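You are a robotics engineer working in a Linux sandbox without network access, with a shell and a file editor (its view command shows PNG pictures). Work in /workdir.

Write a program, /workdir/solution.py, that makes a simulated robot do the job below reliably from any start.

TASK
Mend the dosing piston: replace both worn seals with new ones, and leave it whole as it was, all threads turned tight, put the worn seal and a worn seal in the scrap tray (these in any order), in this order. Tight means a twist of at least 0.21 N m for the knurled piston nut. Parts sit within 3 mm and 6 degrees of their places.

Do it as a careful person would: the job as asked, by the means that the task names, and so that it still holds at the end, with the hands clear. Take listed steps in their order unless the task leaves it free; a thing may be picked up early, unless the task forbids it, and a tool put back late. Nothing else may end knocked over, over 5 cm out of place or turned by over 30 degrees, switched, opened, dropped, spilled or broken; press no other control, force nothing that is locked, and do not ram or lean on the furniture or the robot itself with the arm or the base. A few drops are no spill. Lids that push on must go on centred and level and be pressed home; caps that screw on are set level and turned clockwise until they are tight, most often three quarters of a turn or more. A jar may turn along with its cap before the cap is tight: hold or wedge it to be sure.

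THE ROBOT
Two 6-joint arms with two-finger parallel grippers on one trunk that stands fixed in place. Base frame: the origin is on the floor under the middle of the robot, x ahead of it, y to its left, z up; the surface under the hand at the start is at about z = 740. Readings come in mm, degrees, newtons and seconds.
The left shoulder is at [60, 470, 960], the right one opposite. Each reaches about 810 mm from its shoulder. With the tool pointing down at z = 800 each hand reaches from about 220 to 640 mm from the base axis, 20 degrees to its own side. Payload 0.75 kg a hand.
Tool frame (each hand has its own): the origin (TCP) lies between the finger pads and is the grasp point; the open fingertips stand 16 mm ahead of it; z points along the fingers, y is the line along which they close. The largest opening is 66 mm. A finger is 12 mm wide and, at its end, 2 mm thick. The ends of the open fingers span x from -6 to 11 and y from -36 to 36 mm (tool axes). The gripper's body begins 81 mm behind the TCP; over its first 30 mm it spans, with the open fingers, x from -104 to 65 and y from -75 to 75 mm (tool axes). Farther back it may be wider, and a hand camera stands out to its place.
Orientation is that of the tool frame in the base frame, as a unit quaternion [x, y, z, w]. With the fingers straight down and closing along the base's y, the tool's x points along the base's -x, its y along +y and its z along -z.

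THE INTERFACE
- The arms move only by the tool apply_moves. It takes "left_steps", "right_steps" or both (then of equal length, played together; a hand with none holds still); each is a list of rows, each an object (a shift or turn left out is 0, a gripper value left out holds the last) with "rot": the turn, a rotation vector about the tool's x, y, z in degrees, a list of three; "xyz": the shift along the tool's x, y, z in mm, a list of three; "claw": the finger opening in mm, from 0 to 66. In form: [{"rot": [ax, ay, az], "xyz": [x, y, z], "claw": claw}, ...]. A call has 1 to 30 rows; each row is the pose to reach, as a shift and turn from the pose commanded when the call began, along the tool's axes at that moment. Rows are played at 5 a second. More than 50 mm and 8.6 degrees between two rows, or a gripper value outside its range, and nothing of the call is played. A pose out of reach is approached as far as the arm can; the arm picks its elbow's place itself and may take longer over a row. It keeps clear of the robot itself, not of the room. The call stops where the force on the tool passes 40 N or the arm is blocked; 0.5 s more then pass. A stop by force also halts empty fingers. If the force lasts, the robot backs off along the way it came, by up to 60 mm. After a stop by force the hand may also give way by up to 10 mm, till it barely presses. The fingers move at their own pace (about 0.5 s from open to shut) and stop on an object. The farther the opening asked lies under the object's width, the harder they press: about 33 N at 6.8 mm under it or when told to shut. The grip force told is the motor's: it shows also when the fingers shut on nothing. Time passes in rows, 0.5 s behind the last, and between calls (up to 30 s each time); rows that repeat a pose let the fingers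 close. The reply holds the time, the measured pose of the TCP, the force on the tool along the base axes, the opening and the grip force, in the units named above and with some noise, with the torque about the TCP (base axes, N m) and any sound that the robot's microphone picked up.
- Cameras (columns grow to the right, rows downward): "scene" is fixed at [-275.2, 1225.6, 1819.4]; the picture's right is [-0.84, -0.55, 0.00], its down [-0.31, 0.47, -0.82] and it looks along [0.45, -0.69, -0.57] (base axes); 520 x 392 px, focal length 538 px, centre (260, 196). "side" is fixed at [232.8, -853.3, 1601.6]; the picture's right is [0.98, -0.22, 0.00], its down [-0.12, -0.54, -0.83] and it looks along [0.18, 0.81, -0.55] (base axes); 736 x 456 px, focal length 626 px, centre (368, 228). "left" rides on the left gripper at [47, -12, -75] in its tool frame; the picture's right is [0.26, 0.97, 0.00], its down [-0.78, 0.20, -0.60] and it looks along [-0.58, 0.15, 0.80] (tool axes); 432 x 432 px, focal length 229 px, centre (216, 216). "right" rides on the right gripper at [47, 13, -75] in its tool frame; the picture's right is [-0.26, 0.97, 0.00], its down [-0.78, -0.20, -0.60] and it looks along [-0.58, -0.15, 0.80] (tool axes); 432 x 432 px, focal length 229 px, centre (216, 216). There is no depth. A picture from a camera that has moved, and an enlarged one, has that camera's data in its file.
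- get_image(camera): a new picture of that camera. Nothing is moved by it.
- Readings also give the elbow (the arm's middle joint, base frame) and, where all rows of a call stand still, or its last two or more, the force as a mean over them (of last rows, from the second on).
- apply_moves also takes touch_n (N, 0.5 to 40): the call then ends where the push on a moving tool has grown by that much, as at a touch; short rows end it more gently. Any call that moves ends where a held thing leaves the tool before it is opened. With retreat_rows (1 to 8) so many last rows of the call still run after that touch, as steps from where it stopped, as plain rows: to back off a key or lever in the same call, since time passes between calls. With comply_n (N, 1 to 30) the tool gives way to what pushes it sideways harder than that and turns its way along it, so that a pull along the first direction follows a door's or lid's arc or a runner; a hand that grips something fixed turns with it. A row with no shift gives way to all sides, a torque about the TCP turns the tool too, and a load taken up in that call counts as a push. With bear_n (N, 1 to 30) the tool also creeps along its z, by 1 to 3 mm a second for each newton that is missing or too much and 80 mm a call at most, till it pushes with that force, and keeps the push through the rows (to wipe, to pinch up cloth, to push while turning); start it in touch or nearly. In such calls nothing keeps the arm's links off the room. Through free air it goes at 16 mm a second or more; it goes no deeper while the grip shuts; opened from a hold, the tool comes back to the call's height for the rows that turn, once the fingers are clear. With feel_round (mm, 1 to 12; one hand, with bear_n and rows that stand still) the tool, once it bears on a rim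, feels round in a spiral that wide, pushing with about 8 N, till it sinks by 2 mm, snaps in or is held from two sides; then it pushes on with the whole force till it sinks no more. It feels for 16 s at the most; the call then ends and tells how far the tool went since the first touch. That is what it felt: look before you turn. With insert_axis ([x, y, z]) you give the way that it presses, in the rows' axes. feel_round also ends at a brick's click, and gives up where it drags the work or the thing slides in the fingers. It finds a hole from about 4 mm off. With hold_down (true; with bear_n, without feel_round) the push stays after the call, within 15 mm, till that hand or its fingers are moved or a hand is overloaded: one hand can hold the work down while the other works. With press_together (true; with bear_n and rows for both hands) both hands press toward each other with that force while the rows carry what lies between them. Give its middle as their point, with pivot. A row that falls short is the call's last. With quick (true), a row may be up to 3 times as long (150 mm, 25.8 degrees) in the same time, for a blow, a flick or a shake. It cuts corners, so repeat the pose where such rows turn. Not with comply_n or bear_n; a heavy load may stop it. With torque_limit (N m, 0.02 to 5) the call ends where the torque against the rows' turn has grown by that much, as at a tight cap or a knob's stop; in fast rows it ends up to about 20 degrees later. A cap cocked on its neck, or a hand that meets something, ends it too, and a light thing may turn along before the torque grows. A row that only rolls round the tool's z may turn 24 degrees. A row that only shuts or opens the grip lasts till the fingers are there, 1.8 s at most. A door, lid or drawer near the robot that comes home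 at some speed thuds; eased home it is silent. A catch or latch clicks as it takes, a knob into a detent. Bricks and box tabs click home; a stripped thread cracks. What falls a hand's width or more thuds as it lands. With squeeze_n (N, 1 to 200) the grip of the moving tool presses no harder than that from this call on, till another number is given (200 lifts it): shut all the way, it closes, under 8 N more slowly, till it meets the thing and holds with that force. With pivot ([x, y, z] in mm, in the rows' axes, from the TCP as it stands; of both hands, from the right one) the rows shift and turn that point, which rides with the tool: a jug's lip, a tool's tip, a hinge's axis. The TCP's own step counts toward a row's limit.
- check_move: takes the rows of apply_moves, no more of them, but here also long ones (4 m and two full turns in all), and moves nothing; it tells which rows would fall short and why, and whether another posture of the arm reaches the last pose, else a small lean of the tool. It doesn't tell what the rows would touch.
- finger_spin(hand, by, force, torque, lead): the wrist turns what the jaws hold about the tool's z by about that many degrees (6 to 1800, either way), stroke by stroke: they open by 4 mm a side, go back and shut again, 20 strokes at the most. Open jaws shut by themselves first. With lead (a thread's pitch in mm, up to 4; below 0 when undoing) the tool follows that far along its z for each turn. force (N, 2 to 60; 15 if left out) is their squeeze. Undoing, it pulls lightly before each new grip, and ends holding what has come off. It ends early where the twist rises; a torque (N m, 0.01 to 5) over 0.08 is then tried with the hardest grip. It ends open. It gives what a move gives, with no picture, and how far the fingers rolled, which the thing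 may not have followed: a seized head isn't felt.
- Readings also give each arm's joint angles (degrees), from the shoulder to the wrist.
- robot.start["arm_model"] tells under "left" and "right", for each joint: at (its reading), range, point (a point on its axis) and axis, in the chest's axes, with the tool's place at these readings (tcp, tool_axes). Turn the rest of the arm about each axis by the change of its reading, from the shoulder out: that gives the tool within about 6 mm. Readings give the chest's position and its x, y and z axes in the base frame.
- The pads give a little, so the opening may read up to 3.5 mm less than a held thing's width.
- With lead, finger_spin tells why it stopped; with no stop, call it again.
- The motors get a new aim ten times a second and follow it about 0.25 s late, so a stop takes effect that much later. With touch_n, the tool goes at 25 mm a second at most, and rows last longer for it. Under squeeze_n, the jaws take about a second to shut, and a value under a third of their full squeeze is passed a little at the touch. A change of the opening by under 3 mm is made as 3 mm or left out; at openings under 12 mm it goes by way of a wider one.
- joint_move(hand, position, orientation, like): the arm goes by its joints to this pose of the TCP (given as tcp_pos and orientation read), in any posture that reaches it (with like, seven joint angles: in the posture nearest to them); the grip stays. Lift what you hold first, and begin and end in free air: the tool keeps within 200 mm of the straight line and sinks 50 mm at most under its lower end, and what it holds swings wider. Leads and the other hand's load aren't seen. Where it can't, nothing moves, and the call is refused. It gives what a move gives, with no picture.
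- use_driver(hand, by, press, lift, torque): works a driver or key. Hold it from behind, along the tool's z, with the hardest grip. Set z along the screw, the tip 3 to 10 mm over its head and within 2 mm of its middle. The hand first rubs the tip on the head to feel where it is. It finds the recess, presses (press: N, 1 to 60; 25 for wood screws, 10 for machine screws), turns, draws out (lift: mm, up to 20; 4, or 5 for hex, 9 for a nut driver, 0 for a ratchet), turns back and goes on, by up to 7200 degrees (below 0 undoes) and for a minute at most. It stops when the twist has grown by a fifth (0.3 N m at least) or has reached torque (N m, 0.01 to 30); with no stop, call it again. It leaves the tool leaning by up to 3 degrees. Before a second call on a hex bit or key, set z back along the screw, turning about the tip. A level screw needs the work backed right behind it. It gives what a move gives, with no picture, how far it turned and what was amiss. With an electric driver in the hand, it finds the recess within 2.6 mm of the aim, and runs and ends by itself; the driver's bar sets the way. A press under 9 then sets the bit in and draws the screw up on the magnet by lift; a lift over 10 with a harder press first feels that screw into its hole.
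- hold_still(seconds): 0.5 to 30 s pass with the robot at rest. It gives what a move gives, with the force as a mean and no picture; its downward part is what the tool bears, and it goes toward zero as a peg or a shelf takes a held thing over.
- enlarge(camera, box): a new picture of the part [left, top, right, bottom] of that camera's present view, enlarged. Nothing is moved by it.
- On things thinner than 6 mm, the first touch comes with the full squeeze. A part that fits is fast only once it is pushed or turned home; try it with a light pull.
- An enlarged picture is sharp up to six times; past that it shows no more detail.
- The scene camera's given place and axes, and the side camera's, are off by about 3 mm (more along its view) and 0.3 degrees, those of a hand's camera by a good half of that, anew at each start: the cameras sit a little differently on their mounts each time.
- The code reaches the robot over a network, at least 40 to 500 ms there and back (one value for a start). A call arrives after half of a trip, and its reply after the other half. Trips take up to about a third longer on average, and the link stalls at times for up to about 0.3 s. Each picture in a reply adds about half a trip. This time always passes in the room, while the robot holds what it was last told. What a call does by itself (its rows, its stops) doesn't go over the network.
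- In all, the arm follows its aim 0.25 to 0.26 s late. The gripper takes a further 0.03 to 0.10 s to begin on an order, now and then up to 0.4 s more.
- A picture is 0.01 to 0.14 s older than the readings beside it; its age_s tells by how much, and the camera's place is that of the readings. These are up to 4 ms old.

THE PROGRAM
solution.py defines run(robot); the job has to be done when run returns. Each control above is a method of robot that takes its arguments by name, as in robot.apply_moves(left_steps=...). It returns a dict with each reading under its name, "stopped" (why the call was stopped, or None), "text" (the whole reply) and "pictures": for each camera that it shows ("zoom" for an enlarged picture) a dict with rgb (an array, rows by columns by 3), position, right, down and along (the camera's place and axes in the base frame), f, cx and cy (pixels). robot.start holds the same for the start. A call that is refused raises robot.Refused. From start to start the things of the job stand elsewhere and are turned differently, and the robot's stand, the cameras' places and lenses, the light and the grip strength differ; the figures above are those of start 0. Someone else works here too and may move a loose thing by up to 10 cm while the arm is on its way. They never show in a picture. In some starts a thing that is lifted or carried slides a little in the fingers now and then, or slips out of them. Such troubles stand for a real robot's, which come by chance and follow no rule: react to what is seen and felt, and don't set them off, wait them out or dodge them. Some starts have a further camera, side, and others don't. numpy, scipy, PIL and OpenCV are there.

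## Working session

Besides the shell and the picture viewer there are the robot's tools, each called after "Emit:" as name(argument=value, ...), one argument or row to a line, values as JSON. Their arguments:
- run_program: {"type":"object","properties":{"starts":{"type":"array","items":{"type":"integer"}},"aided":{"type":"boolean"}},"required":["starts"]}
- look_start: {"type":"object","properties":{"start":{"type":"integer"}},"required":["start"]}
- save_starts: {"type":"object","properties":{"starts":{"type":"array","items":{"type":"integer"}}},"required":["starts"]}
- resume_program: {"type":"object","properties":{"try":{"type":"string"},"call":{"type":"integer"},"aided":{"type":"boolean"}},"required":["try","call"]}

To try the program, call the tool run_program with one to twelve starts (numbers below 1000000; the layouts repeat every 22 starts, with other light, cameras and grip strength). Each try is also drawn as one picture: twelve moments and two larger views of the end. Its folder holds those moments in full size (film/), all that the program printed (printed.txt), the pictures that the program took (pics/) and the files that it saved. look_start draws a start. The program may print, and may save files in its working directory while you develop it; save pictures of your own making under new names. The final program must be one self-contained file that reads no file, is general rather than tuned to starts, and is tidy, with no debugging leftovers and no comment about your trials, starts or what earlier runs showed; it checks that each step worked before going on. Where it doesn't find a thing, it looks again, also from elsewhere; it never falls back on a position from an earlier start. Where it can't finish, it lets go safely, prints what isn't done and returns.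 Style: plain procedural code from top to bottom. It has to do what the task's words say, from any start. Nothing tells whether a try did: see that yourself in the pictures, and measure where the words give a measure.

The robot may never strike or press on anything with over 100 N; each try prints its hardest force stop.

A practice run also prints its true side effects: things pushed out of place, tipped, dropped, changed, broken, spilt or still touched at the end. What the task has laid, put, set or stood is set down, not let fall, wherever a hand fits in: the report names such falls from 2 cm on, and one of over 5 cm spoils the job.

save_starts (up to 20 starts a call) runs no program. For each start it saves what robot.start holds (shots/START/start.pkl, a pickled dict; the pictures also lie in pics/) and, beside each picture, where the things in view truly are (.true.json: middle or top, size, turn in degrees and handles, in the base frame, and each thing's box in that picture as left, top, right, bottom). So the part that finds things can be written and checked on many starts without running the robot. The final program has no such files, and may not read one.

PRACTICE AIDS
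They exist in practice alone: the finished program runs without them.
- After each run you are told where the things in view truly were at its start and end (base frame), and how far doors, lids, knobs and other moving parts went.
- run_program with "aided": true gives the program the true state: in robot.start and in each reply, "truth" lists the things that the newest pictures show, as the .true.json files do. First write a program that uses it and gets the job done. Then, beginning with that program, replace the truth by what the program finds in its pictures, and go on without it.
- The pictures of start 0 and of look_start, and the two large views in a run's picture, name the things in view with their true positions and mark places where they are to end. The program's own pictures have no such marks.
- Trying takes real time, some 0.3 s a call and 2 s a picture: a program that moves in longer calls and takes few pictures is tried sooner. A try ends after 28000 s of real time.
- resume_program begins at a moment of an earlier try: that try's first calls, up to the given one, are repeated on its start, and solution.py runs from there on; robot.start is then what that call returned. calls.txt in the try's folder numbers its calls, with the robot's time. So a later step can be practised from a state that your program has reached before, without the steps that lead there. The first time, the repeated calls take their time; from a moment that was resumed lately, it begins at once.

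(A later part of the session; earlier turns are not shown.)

Emit:
run_program(
  starts=[312,313,314,315,316,317,318,319,320,321],
  aided=true,
)

```text
start 312: the program ran to its end; ended at 893 s after 598 calls; force stops 0; side effects: none; picture: runs/039_start312/film.png
truly, at the start (base frame, mm): new seal middle [324.0, 54.0, 745.0], turned 142.0 degrees; guide ring middle [442.0, 113.0, 834.0], turned -90.0 degrees; new seal middle [502.0, -10.0, 745.0], turned 66.0 degrees; follower plate middle [442.0, 113.0, 858.0], turned -90.0 degrees; knurled piston nut middle [442.0, 113.0, 872.0], turned -90.0 degrees; worn seal middle [442.0, 113.0, 820.0], turned -90.0 degrees; worn seal middle [442.0, 113.0, 847.0], turned -90.0 degrees; scrap top [426.0, 217.0, 744.0], turned -92.0 degrees; white spares box left front ear middle [330.0, -165.0, 741.0], turned to -0.0 degrees (shut 90.0, open 0.0); white spares box left side middle [422.0, -165.0, 741.0], turned to -0.0 degrees (shut 90.0, open 0.0); white spares box left back ear middle [514.0, -166.0, 741.0], turned to 0.0 degrees (shut 90.0, open 0.0); white spares box front wall middle [330.0, -272.0, 741.0], turned to -0.0 degrees (shut 90.0, open 0.0); white spares box wall top middle [301.0, -272.0, 741.0], turned to -0.0 degrees (shut 90.0, open 0.0); white spares box inner wall middle [273.0, -272.0, 741.0], turned to -0.0 degrees (shut 90.0, open 0.0); white spares box middle [422.0, -272.0, 741.0], turned -90.0 degrees; scrap tray middle [426.0, 217.0, 754.0], turned -92.0 degrees
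truly, at the end (base frame, mm): new seal middle [442.0, 113.0, 847.0], turned 164.0 degrees; guide ring middle [442.0, 112.0, 834.0], turned -108.0 degrees; new seal middle [442.0, 112.0, 820.0], turned -163.0 degrees; follower plate middle [442.0, 113.0, 858.0], turned 169.0 degrees; knurled piston nut middle [442.0, 113.0, 871.0], turned -56.0 degrees; worn seal middle [457.0, 219.0, 749.0], turned 12.0 degrees; worn seal middle [398.0, 216.0, 749.0], turned -81.0 degrees; scrap top [427.0, 214.0, 744.0], turned -89.0 degrees; seal tin middle [322.0, -483.0, 750.0], turned -78.0 degrees; knurled coil nut middle [312.0, 453.0, 748.0], turned 90.0 degrees; knurled coil nut middle [312.0, 513.0, 748.0], turned 90.0 degrees; knurled coil nut middle [312.0, 393.0, 748.0], turned 90.0 degrees; coil plug middle [377.0, 453.0, 754.0], turned -90.0 degrees; coil plug middle [377.0, 513.0, 754.0], turned -90.0 degrees; coil plug middle [377.0, 393.0, 754.0], turned -90.0 degrees; white spares box right front ear middle [330.0, -380.0, 741.0], turned to -0.0 degrees (shut 90.0, open 0.0)
truly, parts that move: white spares box left front ear turns from 90 (shut) to 0 (open) degrees: -0 at the start, -0 to -0 on the way, -0 at the end; white spares box left side turns from 90 (shut) to 0 (open) degrees: -0 at the start, -0 to -0 on the way, -0 at the end; white spares box left back ear turns from 90 (shut) to 0 (open) degrees: 0 at the start, 0 to 0 on the way, 0 at the end; white spares box front wall turns from 90 (shut) to 0 (open) degrees: -0 at the start, -0 to -0 on the way, -0 at the end; white spares box wall top turns from 90 (shut) to 0 (open) degrees: -0 at the start, -0 to -0 on the way, -0 at the end; white spares box inner wall turns from 90 (shut) to 0 (open) degrees: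 -0 at the start, -0 to -0 on the way, -0 at the end; white spares box right front ear turns from 90 (shut) to 0 (open) degrees: -0 at the start, -0 to -0 on the way, -0 at the end; white spares box right side turns from 90 (shut) to 0 (open) degrees: -0 at the start, -0 to -0 on the way, -0 at the end
Trouble: the guide ring is not where it was. Taking stock again.
The nut is tight with 0.36 N m.
The piston is mended and the worn seals are in the scrap tray.

start 313: the program ran to its end; ended at 804 s after 514 calls; force stops 0; side effects: none; picture: runs/039_start313/film.png
truly, at the start (base frame, mm): new seal middle [447.0, 30.0, 745.0], turned 54.0 degrees; guide ring middle [392.0, 163.0, 834.0], turned -90.0 degrees; new seal middle [473.0, 163.0, 745.0], turned 102.0 degrees; follower plate middle [392.0, 163.0, 858.0], turned -90.0 degrees; knurled piston nut middle [392.0, 163.0, 872.0], turned -90.0 degrees; worn seal middle [392.0, 163.0, 820.0], turned -90.0 degrees; worn seal middle [392.0, 163.0, 847.0], turned -90.0 degrees; scrap top [419.0, 297.0, 744.0], turned -83.0 degrees; white spares box left front ear middle [280.0, -115.0, 741.0], turned to -0.0 degrees (shut 90.0, open 0.0); pressure gauge middle [460.0, 468.0, 778.0], turned -90.0 degrees; white spares box left side middle [372.0, -115.0, 741.0], turned to -0.0 degrees (shut 90.0, open 0.0); bronze silencer middle [404.0, 468.0, 770.0], turned -90.0 degrees; scrap tray middle [419.0, 297.0, 754.0], turned -83.0 degrees; coil plug middle [327.0, 443.0, 754.0], turned -90.0 degrees; knurled coil nut middle [262.0, 443.0, 748.0], turned 90.0 degrees; coil plug middle [327.0, 503.0, 754.0], turned -90.0 degrees
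truly, at the end (base frame, mm): new seal middle [392.0, 163.0, 847.0], turned 57.0 degrees; guide ring middle [392.0, 163.0, 834.0], turned -93.0 degrees; new seal middle [392.0, 163.0, 820.0], turned 32.0 degrees; follower plate middle [392.0, 163.0, 858.0], turned -95.0 degrees; knurled piston nut middle [392.0, 163.0, 871.0], turned -73.0 degrees; worn seal middle [397.0, 298.0, 749.0], turned -85.0 degrees; worn seal middle [450.0, 307.0, 749.0], turned -71.0 degrees; scrap top [426.0, 302.0, 744.0], turned -83.0 degrees; seal tin middle [272.0, -432.0, 750.0], turned -78.0 degrees; knurled coil nut middle [262.0, 503.0, 748.0], turned 90.0 degrees; coil plug middle [327.0, 503.0, 754.0], turned -90.0 degrees; knurled coil nut middle [262.0, 443.0, 748.0], turned 90.0 degrees; coil plug middle [327.0, 443.0, 754.0], turned -90.0 degrees; bronze silencer middle [404.0, 468.0, 770.0], turned -90.0 degrees; knurled coil nut middle [262.0, 563.0, 748.0], turned 90.0 degrees; coil plug middle [327.0, 563.0, 754.0], turned -90.0 degrees
truly, parts that move: white spares box left front ear turns from 90 (shut) to 0 (open) degrees: -0 at the start, -0 to -0 on the way, -0 at the end; white spares box left side turns from 90 (shut) to 0 (open) degrees: -0 at the start, -0 to -0 on the way, -0 at the end; white spares box right front ear turns from 90 (shut) to 0 (open) degrees: -0 at the start, -0 to -0 on the way, -0 at the end; white spares box left back ear turns from 90 (shut) to 0 (open) degrees: 0 at the start, 0 to 0 on the way, 0 at the end; white spares box front wall turns from 90 (shut) to 0 (open) degrees: -0 at the start, -0 to -0 on the way, -0 at the end; white spares box wall top turns from 90 (shut) to 0 (open) degrees: -0 at the start, -0 to -0 on the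 way, -0 at the end; white spares box left lid wing turns from 90 (shut) to 0 (open) degrees: 0 at the start, 0 to 0 on the way, 0 at the end; white spares box inner wall turns from 90 (shut) to 0 (open) degrees: -0 at the start, -0 to -0 on the way, -0 at the end
The nut is tight with 0.45 N m.
The piston is mended and the worn seals are in the scrap tray.

start 314: the program ran to its end; ended at 715 s after 525 calls; force stops 0; side effects: none; picture: runs/039_start314/film.png
truly, at the start (base frame, mm): new seal middle [421.0, -54.0, 745.0], turned 125.0 degrees; guide ring middle [442.0, 113.0, 834.0], turned -90.0 degrees; new seal middle [338.0, -4.0, 745.0], turned 103.0 degrees; follower plate middle [442.0, 113.0, 858.0], turned -90.0 degrees; knurled piston nut middle [442.0, 113.0, 872.0], turned -90.0 degrees; worn seal middle [442.0, 113.0, 820.0], turned -90.0 degrees; worn seal middle [442.0, 113.0, 847.0], turned -90.0 degrees; scrap top [364.0, 200.0, 744.0], turned -56.0 degrees; white spares box left front ear middle [330.0, -165.0, 741.0], turned to -0.0 degrees (shut 90.0, open 0.0); white spares box left side middle [422.0, -165.0, 741.0], turned to -0.0 degrees (shut 90.0, open 0.0); scrap tray middle [364.0, 200.0, 754.0], turned -56.0 degrees; white spares box inner wall middle [273.0, -272.0, 741.0], turned to -0.0 degrees (shut 90.0, open 0.0); white spares box wall top middle [301.0, -272.0, 741.0], turned to -0.0 degrees (shut 90.0, open 0.0); white spares box front wall middle [330.0, -272.0, 741.0], turned to -0.0 degrees (shut 90.0, open 0.0); white spares box left back ear middle [514.0, -165.0, 741.0], turned to 0.0 degrees (shut 90.0, open 0.0); knurled coil nut middle [312.0, 393.0, 748.0], turned 90.0 degrees
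truly, at the end (base frame, mm): new seal middle [442.0, 113.0, 820.0], turned 137.0 degrees; guide ring middle [442.0, 113.0, 834.0], turned -91.0 degrees; new seal middle [442.0, 113.0, 847.0], turned 172.0 degrees; follower plate middle [442.0, 113.0, 858.0], turned -87.0 degrees; knurled piston nut middle [442.0, 113.0, 872.0], turned -43.0 degrees; worn seal middle [339.0, 188.0, 749.0], turned 146.0 degrees; worn seal middle [390.0, 219.0, 749.0], turned -4.0 degrees; scrap top [363.0, 199.0, 744.0], turned -57.0 degrees; seal tin middle [322.0, -482.0, 750.0], turned -78.0 degrees; knurled coil nut middle [312.0, 453.0, 748.0], turned 90.0 degrees; knurled coil nut middle [312.0, 513.0, 748.0], turned 90.0 degrees; knurled coil nut middle [312.0, 393.0, 748.0], turned 90.0 degrees; coil plug middle [377.0, 453.0, 754.0], turned -90.0 degrees; coil plug middle [377.0, 513.0, 754.0], turned -90.0 degrees; coil plug middle [377.0, 393.0, 754.0], turned -90.0 degrees; white spares box right front ear middle [330.0, -379.0, 741.0], turned to -0.0 degrees (shut 90.0, open 0.0)
truly, parts that move: white spares box left front ear turns from 90 (shut) to 0 (open) degrees: -0 at the start, -0 to -0 on the way, -0 at the end; white spares box left side turns from 90 (shut) to 0 (open) degrees: -0 at the start, -0 to -0 on the way, -0 at the end; white spares box inner wall turns from 90 (shut) to 0 (open) degrees: -0 at the start, -0 to -0 on the way, -0 at the end; white spares box wall top turns from 90 (shut) to 0 (open) degrees: -0 at the start, -0 to -0 on the way, -0 at the end; white spares box front wall turns from 90 (shut) to 0 (open) degrees: -0 at the start, -0 to -0 on the way, -0 at the end; white spares box left back ear turns from 90 (shut) to 0 (open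) degrees: 0 at the start, 0 to 0 on the way, 0 at the end; white spares box right front ear turns from 90 (shut) to 0 (open) degrees: -0 at the start, -0 to -0 on the way, -0 at the end; white spares box right side turns from 90 (shut) to 0 (open) degrees: -0 at the start, -0 to -0 on the way, -0 at the end
The nut is tight with 0.36 N m.
The piston is mended and the worn seals are in the scrap tray.

start 315: the program ran to its end; ended at 361 s after 281 calls; force stops 0; side effects: none; picture: runs/039_start315/film.png
truly, at the start (base frame, mm): new seal middle [321.0, -21.0, 745.0], turned 166.0 degrees; guide ring middle [427.0, -127.0, 834.0], turned -135.0 degrees; new seal middle [356.0, -206.0, 745.0], turned 29.0 degrees; follower plate middle [427.0, -127.0, 858.0], turned -135.0 degrees; knurled piston nut middle [427.0, -127.0, 872.0], turned -135.0 degrees; worn seal middle [427.0, -127.0, 820.0], turned -135.0 degrees; worn seal middle [427.0, -127.0, 847.0], turned -135.0 degrees; scrap top [515.0, -3.0, 744.0], turned -140.0 degrees; scrap tray middle [515.0, -3.0, 754.0], turned -140.0 degrees; knurled coil nut middle [534.0, 163.0, 748.0], turned 45.0 degrees; coil plug middle [579.0, 117.0, 754.0], turned -135.0 degrees; knurled coil nut middle [576.0, 205.0, 748.0], turned 45.0 degrees; bronze silencer middle [652.0, 80.0, 770.0], turned -135.0 degrees; coil plug middle [622.0, 159.0, 754.0], turned -135.0 degrees; white spares box left side middle [217.0, -309.0, 741.0], turned to -0.0 degrees (shut 90.0, open 0.0); white spares box left front ear middle [151.0, -244.0, 741.0], turned to -0.0 degrees (shut 90.0, open 0.0)
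truly, at the end (base frame, mm): new seal middle [321.0, -21.0, 745.0], turned 166.0 degrees; guide ring middle [342.0, -209.0, 748.0], turned -144.0 degrees; new seal middle [427.0, -127.0, 820.0], turned 61.0 degrees; follower plate middle [448.0, -255.0, 745.0], turned -150.0 degrees; knurled piston nut middle [299.0, -128.0, 748.0], turned -56.0 degrees; worn seal middle [393.0, -341.0, 745.0], turned -79.0 degrees; worn seal middle [319.0, -292.0, 745.0], turned -148.0 degrees; scrap top [515.0, -3.0, 744.0], turned -140.0 degrees; white spares box lid middle [268.0, -512.0, 741.0], turned to -0.0 degrees (shut 90.0, open 0.0); white spares box back wall middle [206.0, -451.0, 741.0], turned to -0.0 degrees (shut 90.0, open 0.0); white spares box left lid wing middle [338.0, -446.0, 741.0], turned to 0.0 degrees (shut 90.0, open 0.0); white spares box left back ear middle [282.0, -375.0, 741.0], turned to 0.0 degrees (shut 90.0, open 0.0); white spares box lid flap middle [326.0, -570.0, 741.0], turned to 0.0 degrees (shut 90.0, open 0.0); white spares box right lid wing middle [202.0, -582.0, 741.0], turned to 0.0 degrees (shut 90.0, open 0.0); white spares box middle [141.0, -385.0, 741.0], turned -135.0 degrees; white spares box left side middle [217.0, -309.0, 741.0], turned to -0.0 degrees (shut 90.0, open 0.0)
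truly, parts that move: white spares box left side turns from 90 (shut) to 0 (open) degrees: -0 at the start, -0 to -0 on the way, -0 at the end; white spares box left front ear turns from 90 (shut) to 0 (open) degrees: -0 at the start, -0 to -0 on the way, -0 at the end; white spares box left back ear turns from 90 (shut) to 0 (open) degrees: 0 at the start, 0 to 0 on the way, 0 at the end; white spares box left lid wing turns from 90 (shut) to 0 (open) degrees: 0 at the start, 0 to 0 on the way, 0 at the end; white spares box back wall turns from 90 (shut) to 0 (open) degrees: -0 at the start, -0 to -0 on the way, -0 at the end; white spares box lid turns from 90 (shut) to 0 (open) degrees: -0 at the start, -0 to -0 on the way, -0 at the end; white spares box lid flap turns from 90 (shut) to 0 (open) degrees: 0 at the start, 0 to 0 on the way, 0 at the end; white spares box right lid wing turns from 90 (shut) to 0 (open) degrees: 0 at the start, 0 to 0 on the way, 0 at the end
Trouble: the guide ring is not where it was. Taking stock again.
Trouble: a call was refused (66.1 is not a number from 0 to 66). Taking stock again.
Trouble: a call was refused (66.1 is not a number from 0 to 66). Taking stock again.
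Trouble: a call was refused (66.1 is not a number from 0 to 66). Taking stock again.
Trouble: a call was refused (66.1 is not a number from 0 to 66). Taking stock again.
Trouble: a call was refused (66.1 is not a number from 0 to 66). Taking stock again.
Trouble: a call was refused (66.1 is not a number from 0 to 66). Taking stock again.
Trouble: a call was refused (66.1 is not a number from 0 to 66). Taking stock again.
Trouble: a call was refused (66.1 is not a number from 0 to 66). Taking stock again.
Trouble: a call was refused (66.1 is not a number from 0 to 66). Taking stock again.
Trouble: a call was refused (66.1 is not a number from 0 to 66). Taking stock again.
Trouble: a call was refused (66.1 is not a number from 0 to 66). Taking stock again.
Trouble: a call was refused (66.1 is not a number from 0 to 66). Taking stock again.
Trouble: a call was refused (66.1 is not a number from 0 to 66). Taking stock again.
Trouble: a call was refused (66.1 is not a number from 0 to 66). Taking stock again.
Trouble: a call was refused (66.1 is not a number from 0 to 66). Taking stock again.
Trouble in letting go: a call was refused (66.1 is not a number from 0 to 66).
Not done: building the piston up with new seals, tightening the nut, laying both worn seals in the scrap tray.

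start 316: the program ran to its end; ended at 911 s after 572 calls; force stops 0; side effects: none; picture: runs/039_start316/film.png
truly, at the start (base frame, mm): new seal middle [495.0, 131.0, 745.0], turned -178.0 degrees; guide ring middle [442.0, 63.0, 834.0], turned -90.0 degrees; new seal middle [353.0, 77.0, 745.0], turned -66.0 degrees; follower plate middle [442.0, 63.0, 858.0], turned -90.0 degrees; knurled piston nut middle [442.0, 63.0, 872.0], turned -90.0 degrees; worn seal middle [442.0, 63.0, 820.0], turned -90.0 degrees; worn seal middle [442.0, 63.0, 847.0], turned -90.0 degrees; scrap top [375.0, 199.0, 744.0], turned -90.0 degrees; bronze silencer middle [454.0, 367.0, 770.0], turned -90.0 degrees; coil plug middle [377.0, 343.0, 754.0], turned -90.0 degrees; scrap tray middle [375.0, 199.0, 754.0], turned -90.0 degrees; pressure gauge middle [510.0, 367.0, 778.0], turned -90.0 degrees; knurled coil nut middle [312.0, 343.0, 748.0], turned 90.0 degrees; coil plug middle [377.0, 403.0, 754.0], turned -90.0 degrees; bronze silencer middle [454.0, 437.0, 770.0], turned -90.0 degrees; fittings block middle [482.0, 402.0, 749.0], turned -90.0 degrees
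truly, at the end (base frame, mm): new seal middle [442.0, 62.0, 820.0], turned -68.0 degrees; guide ring middle [443.0, 63.0, 834.0], turned -85.0 degrees; new seal middle [442.0, 63.0, 847.0], turned 48.0 degrees; follower plate middle [443.0, 62.0, 858.0], turned -85.0 degrees; knurled piston nut middle [442.0, 62.0, 871.0], turned -79.0 degrees; worn seal middle [348.0, 200.0, 749.0], turned 23.0 degrees; worn seal middle [406.0, 199.0, 749.0], turned -40.0 degrees; scrap top [378.0, 198.0, 744.0], turned -90.0 degrees; knurled coil nut middle [312.0, 463.0, 748.0], turned 90.0 degrees; knurled coil nut middle [312.0, 403.0, 748.0], turned 90.0 degrees; seal tin middle [322.0, -533.0, 750.0], turned -78.0 degrees; coil plug middle [377.0, 463.0, 754.0], turned -90.0 degrees; white spares box right front ear middle [330.0, -430.0, 741.0], turned to -0.0 degrees (shut 90.0, open 0.0); coil plug middle [377.0, 403.0, 754.0], turned -90.0 degrees; knurled coil nut middle [312.0, 343.0, 748.0], turned 90.0 degrees; bronze silencer middle [454.0, 437.0, 770.0], turned -90.0 degrees
truly, parts that move: white spares box right front ear turns from 90 (shut) to 0 (open) degrees: -0 at the start, -0 to -0 on the way, -0 at the end; white spares box left side turns from 90 (shut) to 0 (open) degrees: -0 at the start, -0 to -0 on the way, -0 at the end; white spares box left back ear turns from 90 (shut) to 0 (open) degrees: 0 at the start, 0 to 0 on the way, 0 at the end; white spares box left front ear turns from 90 (shut) to 0 (open) degrees: -0 at the start, -0 to -0 on the way, -0 at the end; white spares box front wall turns from 90 (shut) to 0 (open) degrees: -0 at the start, -0 to -0 on the way, -0 at the end; white spares box wall top turns from 90 (shut) to 0 (open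) degrees: -0 at the start, -0 to -0 on the way, -0 at the end; white spares box inner wall turns from 90 (shut) to 0 (open) degrees: -0 at the start, -0 to -0 on the way, -0 at the end; white spares box left lid wing turns from 90 (shut) to 0 (open) degrees: 0 at the start, 0 to 0 on the way, 0 at the end
The nut is tight with 0.39 N m.
The piston is mended and the worn seals are in the scrap tray.

start 317: the program ran to its end; ended at 718 s after 552 calls; force stops 0; side effects: none; picture: runs/039_start317/film.png
truly, at the start (base frame, mm): new seal middle [274.0, -51.0, 745.0], turned -144.0 degrees; guide ring middle [392.0, -162.0, 834.0], turned -135.0 degrees; new seal middle [432.0, -264.0, 745.0], turned -130.0 degrees; follower plate middle [392.0, -162.0, 858.0], turned -135.0 degrees; knurled piston nut middle [392.0, -162.0, 872.0], turned -135.0 degrees; worn seal middle [392.0, -162.0, 820.0], turned -135.0 degrees; worn seal middle [392.0, -162.0, 847.0], turned -135.0 degrees; scrap top [424.0, -46.0, 744.0], turned -125.0 degrees; scrap tray middle [424.0, -46.0, 754.0], turned -125.0 degrees; knurled coil nut middle [498.0, 128.0, 748.0], turned 45.0 degrees; coil plug middle [544.0, 82.0, 754.0], turned -135.0 degrees; knurled coil nut middle [541.0, 170.0, 748.0], turned 45.0 degrees; bronze silencer middle [616.0, 45.0, 770.0], turned -135.0 degrees; coil plug middle [587.0, 124.0, 754.0], turned -135.0 degrees; pressure gauge middle [656.0, 5.0, 778.0], turned -135.0 degrees; knurled coil nut middle [583.0, 212.0, 748.0], turned 45.0 degrees
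truly, at the end (base frame, mm): new seal middle [392.0, -162.0, 847.0], turned -154.0 degrees; guide ring middle [392.0, -163.0, 834.0], turned -137.0 degrees; new seal middle [392.0, -163.0, 820.0], turned -167.0 degrees; follower plate middle [393.0, -163.0, 858.0], turned -138.0 degrees; knurled piston nut middle [392.0, -162.0, 872.0], turned -84.0 degrees; worn seal middle [403.0, -28.0, 749.0], turned -177.0 degrees; worn seal middle [450.0, -59.0, 749.0], turned 145.0 degrees; scrap top [424.0, -46.0, 744.0], turned -125.0 degrees; white spares box left lid wing middle [303.0, -482.0, 741.0], turned to 0.0 degrees (shut 90.0, open 0.0); white spares box left back ear middle [246.0, -410.0, 741.0], turned to 0.0 degrees (shut 90.0, open 0.0); white spares box lid middle [233.0, -547.0, 741.0], turned to -0.0 degrees (shut 90.0, open 0.0); white spares box back wall middle [171.0, -486.0, 741.0], turned to -0.0 degrees (shut 90.0, open 0.0); white spares box left side middle [182.0, -345.0, 741.0], turned to -0.0 degrees (shut 90.0, open 0.0); white spares box lid flap middle [291.0, -606.0, 741.0], turned to 0.0 degrees (shut 90.0, open 0.0); white spares box middle [106.0, -421.0, 741.0], turned -135.0 degrees; white spares box right lid wing middle [167.0, -617.0, 741.0], turned to 0.0 degrees (shut 90.0, open 0.0)
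truly, parts that move: white spares box left side turns from 90 (shut) to 0 (open) degrees: -0 at the start, -0 to -0 on the way, -0 at the end; white spares box left back ear turns from 90 (shut) to 0 (open) degrees: 0 at the start, 0 to 0 on the way, 0 at the end; white spares box left lid wing turns from 90 (shut) to 0 (open) degrees: 0 at the start, 0 to 0 on the way, 0 at the end; white spares box back wall turns from 90 (shut) to 0 (open) degrees: -0 at the start, -0 to -0 on the way, -0 at the end; white spares box lid turns from 90 (shut) to 0 (open) degrees: -0 at the start, -0 to -0 on the way, -0 at the end; white spares box lid flap turns from 90 (shut) to 0 (open) degrees: 0 at the start, 0 to 0 on the way, 0 at the end; white spares box right lid wing turns from 90 (shut) to 0 (open) degrees: 0 at the start, 0 to 0 on the way, 0 at the end
The nut is tight with 0.35 N m.
The piston is mended and the worn seals are in the scrap tray.

start 318: the program ran to its end; ended at 798 s after 562 calls; force stops 0; side effects: none; picture: runs/039_start318/film.png
truly, at the start (base frame, mm): new seal middle [485.0, -15.0, 745.0], turned -97.0 degrees; guide ring middle [442.0, 113.0, 834.0], turned -90.0 degrees; new seal middle [404.0, 12.0, 745.0], turned -171.0 degrees; follower plate middle [442.0, 113.0, 858.0], turned -90.0 degrees; knurled piston nut middle [442.0, 113.0, 872.0], turned -90.0 degrees; worn seal middle [442.0, 113.0, 820.0], turned -90.0 degrees; worn seal middle [442.0, 113.0, 847.0], turned -90.0 degrees; scrap top [348.0, 220.0, 744.0], turned -53.0 degrees; white spares box left front ear middle [330.0, -165.0, 741.0], turned to -0.0 degrees (shut 90.0, open 0.0); white spares box left side middle [422.0, -165.0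, 741.0], turned to -0.0 degrees (shut 90.0, open 0.0); white spares box left back ear middle [514.0, -166.0, 741.0], turned to 0.0 degrees (shut 90.0, open 0.0); white spares box front wall middle [330.0, -272.0, 741.0], turned to -0.0 degrees (shut 90.0, open 0.0); white spares box wall top middle [301.0, -272.0, 741.0], turned to -0.0 degrees (shut 90.0, open 0.0); white spares box middle [422.0, -272.0, 741.0], turned -90.0 degrees; white spares box inner wall middle [273.0, -272.0, 741.0], turned to -0.0 degrees (shut 90.0, open 0.0); scrap tray middle [348.0, 220.0, 754.0], turned -53.0 degrees
truly, at the end (base frame, mm): new seal middle [442.0, 112.0, 820.0], turned 109.0 degrees; guide ring middle [442.0, 112.0, 834.0], turned -32.0 degrees; new seal middle [442.0, 113.0, 847.0], turned -144.0 degrees; follower plate middle [442.0, 113.0, 858.0], turned -93.0 degrees; knurled piston nut middle [442.0, 112.0, 871.0], turned -38.0 degrees; worn seal middle [376.0, 236.0, 749.0], turned -166.0 degrees; worn seal middle [336.0, 202.0, 749.0], turned -8.0 degrees; scrap top [357.0, 214.0, 744.0], turned -53.0 degrees; seal tin middle [322.0, -483.0, 750.0], turned -78.0 degrees; knurled coil nut middle [312.0, 453.0, 748.0], turned 90.0 degrees; knurled coil nut middle [312.0, 513.0, 748.0], turned 90.0 degrees; knurled coil nut middle [312.0, 393.0, 748.0], turned 90.0 degrees; coil plug middle [377.0, 453.0, 754.0], turned -90.0 degrees; coil plug middle [377.0, 513.0, 754.0], turned -90.0 degrees; coil plug middle [377.0, 393.0, 754.0], turned -90.0 degrees; white spares box right front ear middle [330.0, -380.0, 741.0], turned to -0.0 degrees (shut 90.0, open 0.0)
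truly, parts that move: white spares box left front ear turns from 90 (shut) to 0 (open) degrees: -0 at the start, -0 to -0 on the way, -0 at the end; white spares box left side turns from 90 (shut) to 0 (open) degrees: -0 at the start, -0 to -0 on the way, -0 at the end; white spares box left back ear turns from 90 (shut) to 0 (open) degrees: 0 at the start, 0 to 0 on the way, 0 at the end; white spares box front wall turns from 90 (shut) to 0 (open) degrees: -0 at the start, -0 to -0 on the way, -0 at the end; white spares box wall top turns from 90 (shut) to 0 (open) degrees: -0 at the start, -0 to -0 on the way, -0 at the end; white spares box inner wall turns from 90 (shut) to 0 (open) degrees: -0 at the start, -0 to -0 on the way, -0 at the end; white spares box right front ear turns from 90 (shut) to 0 (open) degrees: -0 at the start, -0 to -0 on the way, -0 at the end; white spares box right side turns from 90 (shut) to 0 (open) degrees: -0 at the start, -0 to -0 on the way, -0 at the end
The nut is tight with 0.43 N m.
The piston is mended and the worn seals are in the scrap tray.

start 319: the program ran to its end; ended at 808 s after 526 calls; force stops 0; side effects: none; picture: runs/039_start319/film.png
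truly, at the start (base frame, mm): new seal middle [379.0, 123.0, 745.0], turned 101.0 degrees; guide ring middle [492.0, 213.0, 834.0], turned -90.0 degrees; new seal middle [501.0, 96.0, 745.0], turned -144.0 degrees; follower plate middle [492.0, 213.0, 858.0], turned -90.0 degrees; knurled piston nut middle [492.0, 213.0, 872.0], turned -90.0 degrees; worn seal middle [492.0, 213.0, 820.0], turned -90.0 degrees; worn seal middle [492.0, 213.0, 847.0], turned -90.0 degrees; scrap top [383.0, 276.0, 744.0], turned -120.0 degrees; white spares box left front ear middle [380.0, -65.0, 741.0], turned to -0.0 degrees (shut 90.0, open 0.0); white spares box inner wall middle [323.0, -172.0, 741.0], turned to -0.0 degrees (shut 90.0, open 0.0); white spares box wall top middle [351.0, -172.0, 741.0], turned to -0.0 degrees (shut 90.0, open 0.0); white spares box left side middle [472.0, -65.0, 741.0], turned to -0.0 degrees (shut 90.0, open 0.0); white spares box front wall middle [380.0, -172.0, 741.0], turned to -0.0 degrees (shut 90.0, open 0.0); scrap tray middle [383.0, 276.0, 754.0], turned -120.0 degrees; coil plug middle [427.0, 493.0, 754.0], turned -90.0 degrees; knurled coil nut middle [362.0, 493.0, 748.0], turned 90.0 degrees
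truly, at the end (base frame, mm): new seal middle [492.0, 213.0, 847.0], turned 115.0 degrees; guide ring middle [492.0, 213.0, 834.0], turned -92.0 degrees; new seal middle [492.0, 213.0, 820.0], turned -136.0 degrees; follower plate middle [492.0, 212.0, 858.0], turned -97.0 degrees; knurled piston nut middle [492.0, 213.0, 872.0], turned -45.0 degrees; worn seal middle [412.0, 261.0, 749.0], turned -129.0 degrees; worn seal middle [366.0, 289.0, 749.0], turned -89.0 degrees; scrap top [389.0, 272.0, 744.0], turned -119.0 degrees; knurled coil nut middle [362.0, 493.0, 748.0], turned 90.0 degrees; knurled coil nut middle [362.0, 553.0, 748.0], turned 90.0 degrees; seal tin middle [372.0, -382.0, 750.0], turned -78.0 degrees; coil plug middle [427.0, 493.0, 754.0], turned -90.0 degrees; knurled coil nut middle [362.0, 613.0, 748.0], turned 90.0 degrees; coil plug middle [427.0, 553.0, 754.0], turned -90.0 degrees; bronze silencer middle [504.0, 518.0, 770.0], turned -90.0 degrees; coil plug middle [427.0, 613.0, 754.0], turned -90.0 degrees
truly, parts that move: white spares box left front ear turns from 90 (shut) to 0 (open) degrees: -0 at the start, -0 to -0 on the way, -0 at the end; white spares box inner wall turns from 90 (shut) to 0 (open) degrees: -0 at the start, -0 to -0 on the way, -0 at the end; white spares box wall top turns from 90 (shut) to 0 (open) degrees: -0 at the start, -0 to -0 on the way, -0 at the end; white spares box left side turns from 90 (shut) to 0 (open) degrees: -0 at the start, -0 to -0 on the way, -0 at the end; white spares box front wall turns from 90 (shut) to 0 (open) degrees: -0 at the start, -0 to -0 on the way, -0 at the end; white spares box left back ear turns from 90 (shut) to 0 (open) degrees: 0 at the start, 0 to 0 on the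 way, 0 at the end; white spares box back wall turns from 90 (shut) to 0 (open) degrees: -0 at the start, -0 to -0 on the way, -0 at the end; white spares box left lid wing turns from 90 (shut) to 0 (open) degrees: 0 at the start, 0 to 0 on the way, 0 at the end
The nut is tight with 0.37 N m.
The piston is mended and the worn seals are in the scrap tray.

start 320: the program ran to its end; ended at 712 s after 533 calls; force stops 0; side effects: none; picture: runs/039_start320/film.png
truly, at the start (base frame, mm): new seal middle [506.0, 133.0, 745.0], turned 94.0 degrees; guide ring middle [392.0, 113.0, 834.0], turned -90.0 degrees; new seal middle [222.0, 6.0, 745.0], turned -47.0 degrees; follower plate middle [392.0, 113.0, 858.0], turned -90.0 degrees; knurled piston nut middle [392.0, 113.0, 872.0], turned -90.0 degrees; worn seal middle [392.0, 113.0, 820.0], turned -90.0 degrees; worn seal middle [392.0, 113.0, 847.0], turned -90.0 degrees; scrap top [399.0, 246.0, 744.0], turned -93.0 degrees; pressure gauge middle [460.0, 418.0, 778.0], turned -90.0 degrees; bronze silencer middle [404.0, 418.0, 770.0], turned -90.0 degrees; scrap tray middle [399.0, 246.0, 754.0], turned -93.0 degrees; coil plug middle [327.0, 393.0, 754.0], turned -90.0 degrees; white spares box left front ear middle [280.0, -165.0, 741.0], turned to -0.0 degrees (shut 90.0, open 0.0); bronze silencer middle [404.0, 488.0, 770.0], turned -90.0 degrees; stem elbow middle [460.0, 481.0, 765.0], turned -90.0 degrees; fittings block middle [432.0, 453.0, 749.0], turned -90.0 degrees
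truly, at the end (base frame, mm): new seal middle [392.0, 113.0, 847.0], turned 166.0 degrees; guide ring middle [392.0, 112.0, 834.0], turned -91.0 degrees; new seal middle [392.0, 112.0, 820.0], turned 86.0 degrees; follower plate middle [392.0, 113.0, 858.0], turned -88.0 degrees; knurled piston nut middle [392.0, 113.0, 872.0], turned -68.0 degrees; worn seal middle [426.0, 241.0, 749.0], turned -34.0 degrees; worn seal middle [371.0, 244.0, 749.0], turned -19.0 degrees; scrap top [402.0, 241.0, 744.0], turned -92.0 degrees; knurled coil nut middle [262.0, 453.0, 748.0], turned 90.0 degrees; coil plug middle [327.0, 453.0, 754.0], turned -90.0 degrees; knurled coil nut middle [262.0, 513.0, 748.0], turned 90.0 degrees; coil plug middle [327.0, 513.0, 754.0], turned -90.0 degrees; seal tin middle [272.0, -482.0, 750.0], turned -78.0 degrees; bronze silencer middle [404.0, 488.0, 770.0], turned -90.0 degrees; knurled coil nut middle [262.0, 393.0, 748.0], turned 90.0 degrees; coil plug middle [327.0, 393.0, 754.0], turned -90.0 degrees
truly, parts that move: white spares box left front ear turns from 90 (shut) to 0 (open) degrees: -0 at the start, -0 to -0 on the way, -0 at the end; white spares box right front ear turns from 90 (shut) to 0 (open) degrees: -0 at the start, -0 to -0 on the way, -0 at the end; white spares box right side turns from 90 (shut) to 0 (open) degrees: -0 at the start, -0 to -0 on the way, -0 at the end; white spares box left side turns from 90 (shut) to 0 (open) degrees: -0 at the start, -0 to -0 on the way, -0 at the end; white spares box left back ear turns from 90 (shut) to 0 (open) degrees: 0 at the start, 0 to 0 on the way, 0 at the end; white spares box left lid wing turns from 90 (shut) to 0 (open) degrees: 0 at the start, 0 to 0 on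 the way, 0 at the end; white spares box front wall turns from 90 (shut) to 0 (open) degrees: -0 at the start, -0 to -0 on the way, -0 at the end; white spares box wall top turns from 90 (shut) to 0 (open) degrees: -0 at the start, -0 to -0 on the way, -0 at the end
The nut is tight with 0.35 N m.
The piston is mended and the worn seals are in the scrap tray.

start 321: the program ran to its end; ended at 702 s after 515 calls; force stops 0; side effects: none; picture: runs/039_start321/film.png
truly, at the start (base frame, mm): new seal middle [274.0, 95.0, 745.0], turned -103.0 degrees; guide ring middle [392.0, 63.0, 834.0], turned -90.0 degrees; new seal middle [442.0, -17.0, 745.0], turned -73.0 degrees; follower plate middle [392.0, 63.0, 858.0], turned -90.0 degrees; knurled piston nut middle [392.0, 63.0, 872.0], turned -90.0 degrees; worn seal middle [392.0, 63.0, 820.0], turned -90.0 degrees; worn seal middle [392.0, 63.0, 847.0], turned -90.0 degrees; scrap top [336.0, 204.0, 744.0], turned -82.0 degrees; pressure gauge middle [460.0, 368.0, 778.0], turned -90.0 degrees; bronze silencer middle [404.0, 368.0, 770.0], turned -90.0 degrees; coil plug middle [327.0, 343.0, 754.0], turned -90.0 degrees; scrap tray middle [336.0, 204.0, 754.0], turned -82.0 degrees; bronze silencer middle [404.0, 438.0, 770.0], turned -90.0 degrees; coil plug middle [327.0, 403.0, 754.0], turned -90.0 degrees; knurled coil nut middle [262.0, 343.0, 748.0], turned 90.0 degrees; fittings block middle [432.0, 403.0, 749.0], turned -90.0 degrees
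truly, at the end (base frame, mm): new seal middle [392.0, 62.0, 847.0], turned -93.0 degrees; guide ring middle [392.0, 62.0, 834.0], turned -92.0 degrees; new seal middle [392.0, 62.0, 820.0], turned -93.0 degrees; follower plate middle [392.0, 63.0, 858.0], turned -164.0 degrees; knurled piston nut middle [392.0, 63.0, 871.0], turned -46.0 degrees; worn seal middle [314.0, 196.0, 749.0], turned -56.0 degrees; worn seal middle [366.0, 205.0, 749.0], turned 155.0 degrees; scrap top [343.0, 199.0, 744.0], turned -81.0 degrees; knurled coil nut middle [262.0, 463.0, 748.0], turned 90.0 degrees; coil plug middle [327.0, 463.0, 754.0], turned -90.0 degrees; knurled coil nut middle [262.0, 403.0, 748.0], turned 90.0 degrees; coil plug middle [327.0, 403.0, 754.0], turned -90.0 degrees; bronze silencer middle [404.0, 438.0, 770.0], turned -90.0 degrees; seal tin middle [272.0, -532.0, 750.0], turned -78.0 degrees; white spares box right front ear middle [280.0, -429.0, 741.0], turned to -0.0 degrees (shut 90.0, open 0.0); bronze silencer middle [404.0, 368.0, 770.0], turned -90.0 degrees
truly, parts that move: white spares box right front ear turns from 90 (shut) to 0 (open) degrees: -0 at the start, -0 to -0 on the way, -0 at the end; white spares box right side turns from 90 (shut) to 0 (open) degrees: -0 at the start, -0 to -0 on the way, -0 at the end; white spares box left side turns from 90 (shut) to 0 (open) degrees: -0 at the start, -0 to -0 on the way, -0 at the end; white spares box left back ear turns from 90 (shut) to 0 (open) degrees: 0 at the start, 0 to 0 on the way, 0 at the end; white spares box left front ear turns from 90 (shut) to 0 (open) degrees: -0 at the start, -0 to -0 on the way, -0 at the end; white spares box wall top turns from 90 (shut) to 0 (open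) degrees: -0 at the start, -0 to -0 on the way, -0 at the end; white spares box front wall turns from 90 (shut) to 0 (open) degrees: -0 at the start, -0 to -0 on the way, -0 at the end; white spares box inner wall turns from 90 (shut) to 0 (open) degrees: -0 at the start, -0 to -0 on the way, -0 at the end
The nut is tight with 0.44 N m.
The piston is mended and the worn seals are in the scrap tray.
```

```bash
cd /workdir && ls && grep -n "def back_off" -A32 src/f_move.py && grep -n "def send" -A45 src/*.py | head -90
```

```text
an1.py
an10.py
an11.py
an12.py
an13.py
an14.py
an15.py
an16.py
an17.py
an18.py
an19.py
an2.py
an20.py
an21.py
an22.py
an23.py
an24.py
an25.py
an26.py
an27.py
an28.py
an29.py
an3.py
an30.py
an31.py
an32.py
an33.py
an34.py
an35.py
an4.py
an5.py
an6.py
an7.py
an8.py
an9.py
b1.sh
bak
build.sh
calls.py
dbg.py
e40.py
e41.py
e42.py
e43.py
e44.py
e45.py
ed.py
exp
final.py
fits.py
grid.py
kin.py
lay.pkl
mont.py
p1.py
p2.py
p3.py
p4.py
p5.py
pics
plot.py
resume.txt
runs
shots
solution.py
src
start0
summ.sh
sv.py
sv2.py
tools_list.py
tools_reach.py
tune.py
v
139:def back_off(hand):
140-    """Frees the hand and goes up. A held part comes along, unless it sits on the spindle and does not follow a light pull."""
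141-    p = pose(hand)[0]
142-    if p[2] < CRUISE - 10:
143-        if not S['held'] or length((p - S['piston'])[:2]) < 25 and creep(hand, 10) < FREE:
144-            release(hand, max(opening(hand), 56))
145-    rise(hand)
146-
147-
148-def clear_spindle(hand):
149-    """Takes the part that was in the fingers last, if it hangs askew on the spindle."""
150-    kind, S['last'], top = S['last'], None, S['piston'] + UP * STUD
151-    if kind:
152-        S['tilt'][hand] = S['piston_tilt']
153-        travel(hand, top + UP * 36, upright(hand, top), WIDEST)
154-        found = see_askew(hand, kind, S['piston'] + UP * (entry_height(kind) + 2), 6, (22, 38), .68)
155-        if found:
156-            take_askew(hand, kind, *found)
157-            raise Trouble('the %s hung askew on the spindle' % kind)
158-
159-
160-def take_stock():
161-    """Finds out how things stand, at the start and after any trouble. It ends with empty hands."""
162-    if S['piston'] is None:
163-        find_piston()
164-    back_off(S['active'])
165-    if S['held']:
166-        survey(S['active'])
167-        park(S['active'])
168-    take_turn(S['worker'])
169-    clear_spindle(S['worker'])
170-    see_piston(S['worker'], recount=True)
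171-    survey(S['worker'])
src/a_base.py:185:def send(hand, rows, aim, claw, options):
src/a_base.py-186-    """Plays rows that end at this aim. Tells whether all of them were played."""
src/a_base.py-187-    if claw is not None:
src/a_base.py-188-        rows = [dict(row, claw=float(claw)) for row in rows]
src/a_base.py-189-    reply = call('apply_moves', **{hand + '_steps': rows}, **options)
src/a_base.py-190-    whole = not reply['stopped'] and 'out of reach' not in reply['text']
src/a_base.py-191-    if whole:
src/a_base.py-192-        S['aim'][hand] = aim
src/a_base.py-193-    else:
src/a_base.py-194-        note('STOPPED', reply['stopped'], [t for t in reply['text'].split('\n') if 'out of reach' in t])  #D
src/a_base.py-195-        S['aim'][hand], S['adrift'][hand] = joints(hand) - sag(aim) * .6, True
src/a_base.py-196-    check_hold(hand)
src/a_base.py-197-    return whole
src/a_base.py-198-
src/a_base.py-199-
src/a_base.py-200-def play(hand, aims, claw=None, **options):
src/a_base.py-201-    """Plays a list of joint aims as rows."""
src/a_base.py-202-    steps, aims = zip([S['aim'][hand]] + aims, aims), []
src/a_base.py-203-    for q0, q1 in steps:
src/a_base.py-204-        (p0, R0), (p1, R1) = forward(hand, q0), forward(hand, q1)
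src/a_base.py-205-        aims += list(np.linspace(q0, q1, int(max(length(p1 - p0) / 46, length(turn_vector(R0.T @ R1)) / 8.2)) + 2)[1:])
src/a_base.py-206-    for first in range(0, len(aims), 30):
src/a_base.py-207-        p0, R0 = forward(hand, S['aim'][hand])
src/a_base.py-208-        some = aims[first:first + 30]
src/a_base.py-209-        rows = [{'xyz': ((p - p0) @ R0).tolist(), 'rot': turn_vector(R0.T @ R).tolist()} for p, R in (forward(hand, q) for q in some)]
src/a_base.py-210-        if not send(hand, rows, some[-1], claw, options):
src/a_base.py-211-            return False
src/a_base.py-212-    return True
src/a_base.py-213-
src/a_base.py-214-
src/a_base.py-215-def roll(hand, angle, claw=None, step=23.5, **options):
src/a_base.py-216-    """Rolls the wrist alone to this joint angle."""
src/a_base.py-217-    by = angle - S['aim'][hand][5]
src/a_base.py-218-    rows = [{'rot': [0, 0, a]} for a in np.linspace(0, by, int(abs(by) / step) + 2)[1:].tolist()]
src/a_base.py-219-    return send(hand, rows, np.r_[S['aim'][hand][:5], angle], claw, options)
src/a_base.py-220-
src/a_base.py-221-
src/a_base.py-222-def learn_bias(hand, heading, trust=1.):
src/a_base.py-223-    """After a move through free air: notes how far each motor's aim is off, by the joints that have moved and those that stuck."""
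src/a_base.py-224-    q, slack, bias = joints(hand), .8 * FRICTION, S['bias'][hand]
src/a_base.py-225-    lead = S['aim'][hand] - q + sag(q)
src/a_base.py-226-    S['bias'][hand] = bias + trust * (np.where(heading, lead - heading * slack, np.clip(bias, lead - slack, lead + slack)) - bias)
src/a_base.py-227-
src/a_base.py-228-
src/a_base.py-229-def glide(hand, p, R, claw=None, last=1.5, fastest=32.):
src/a_base.py-230-    """Moves the tool along a straight line, slowing down toward its end, with sag and friction allowed for."""
```

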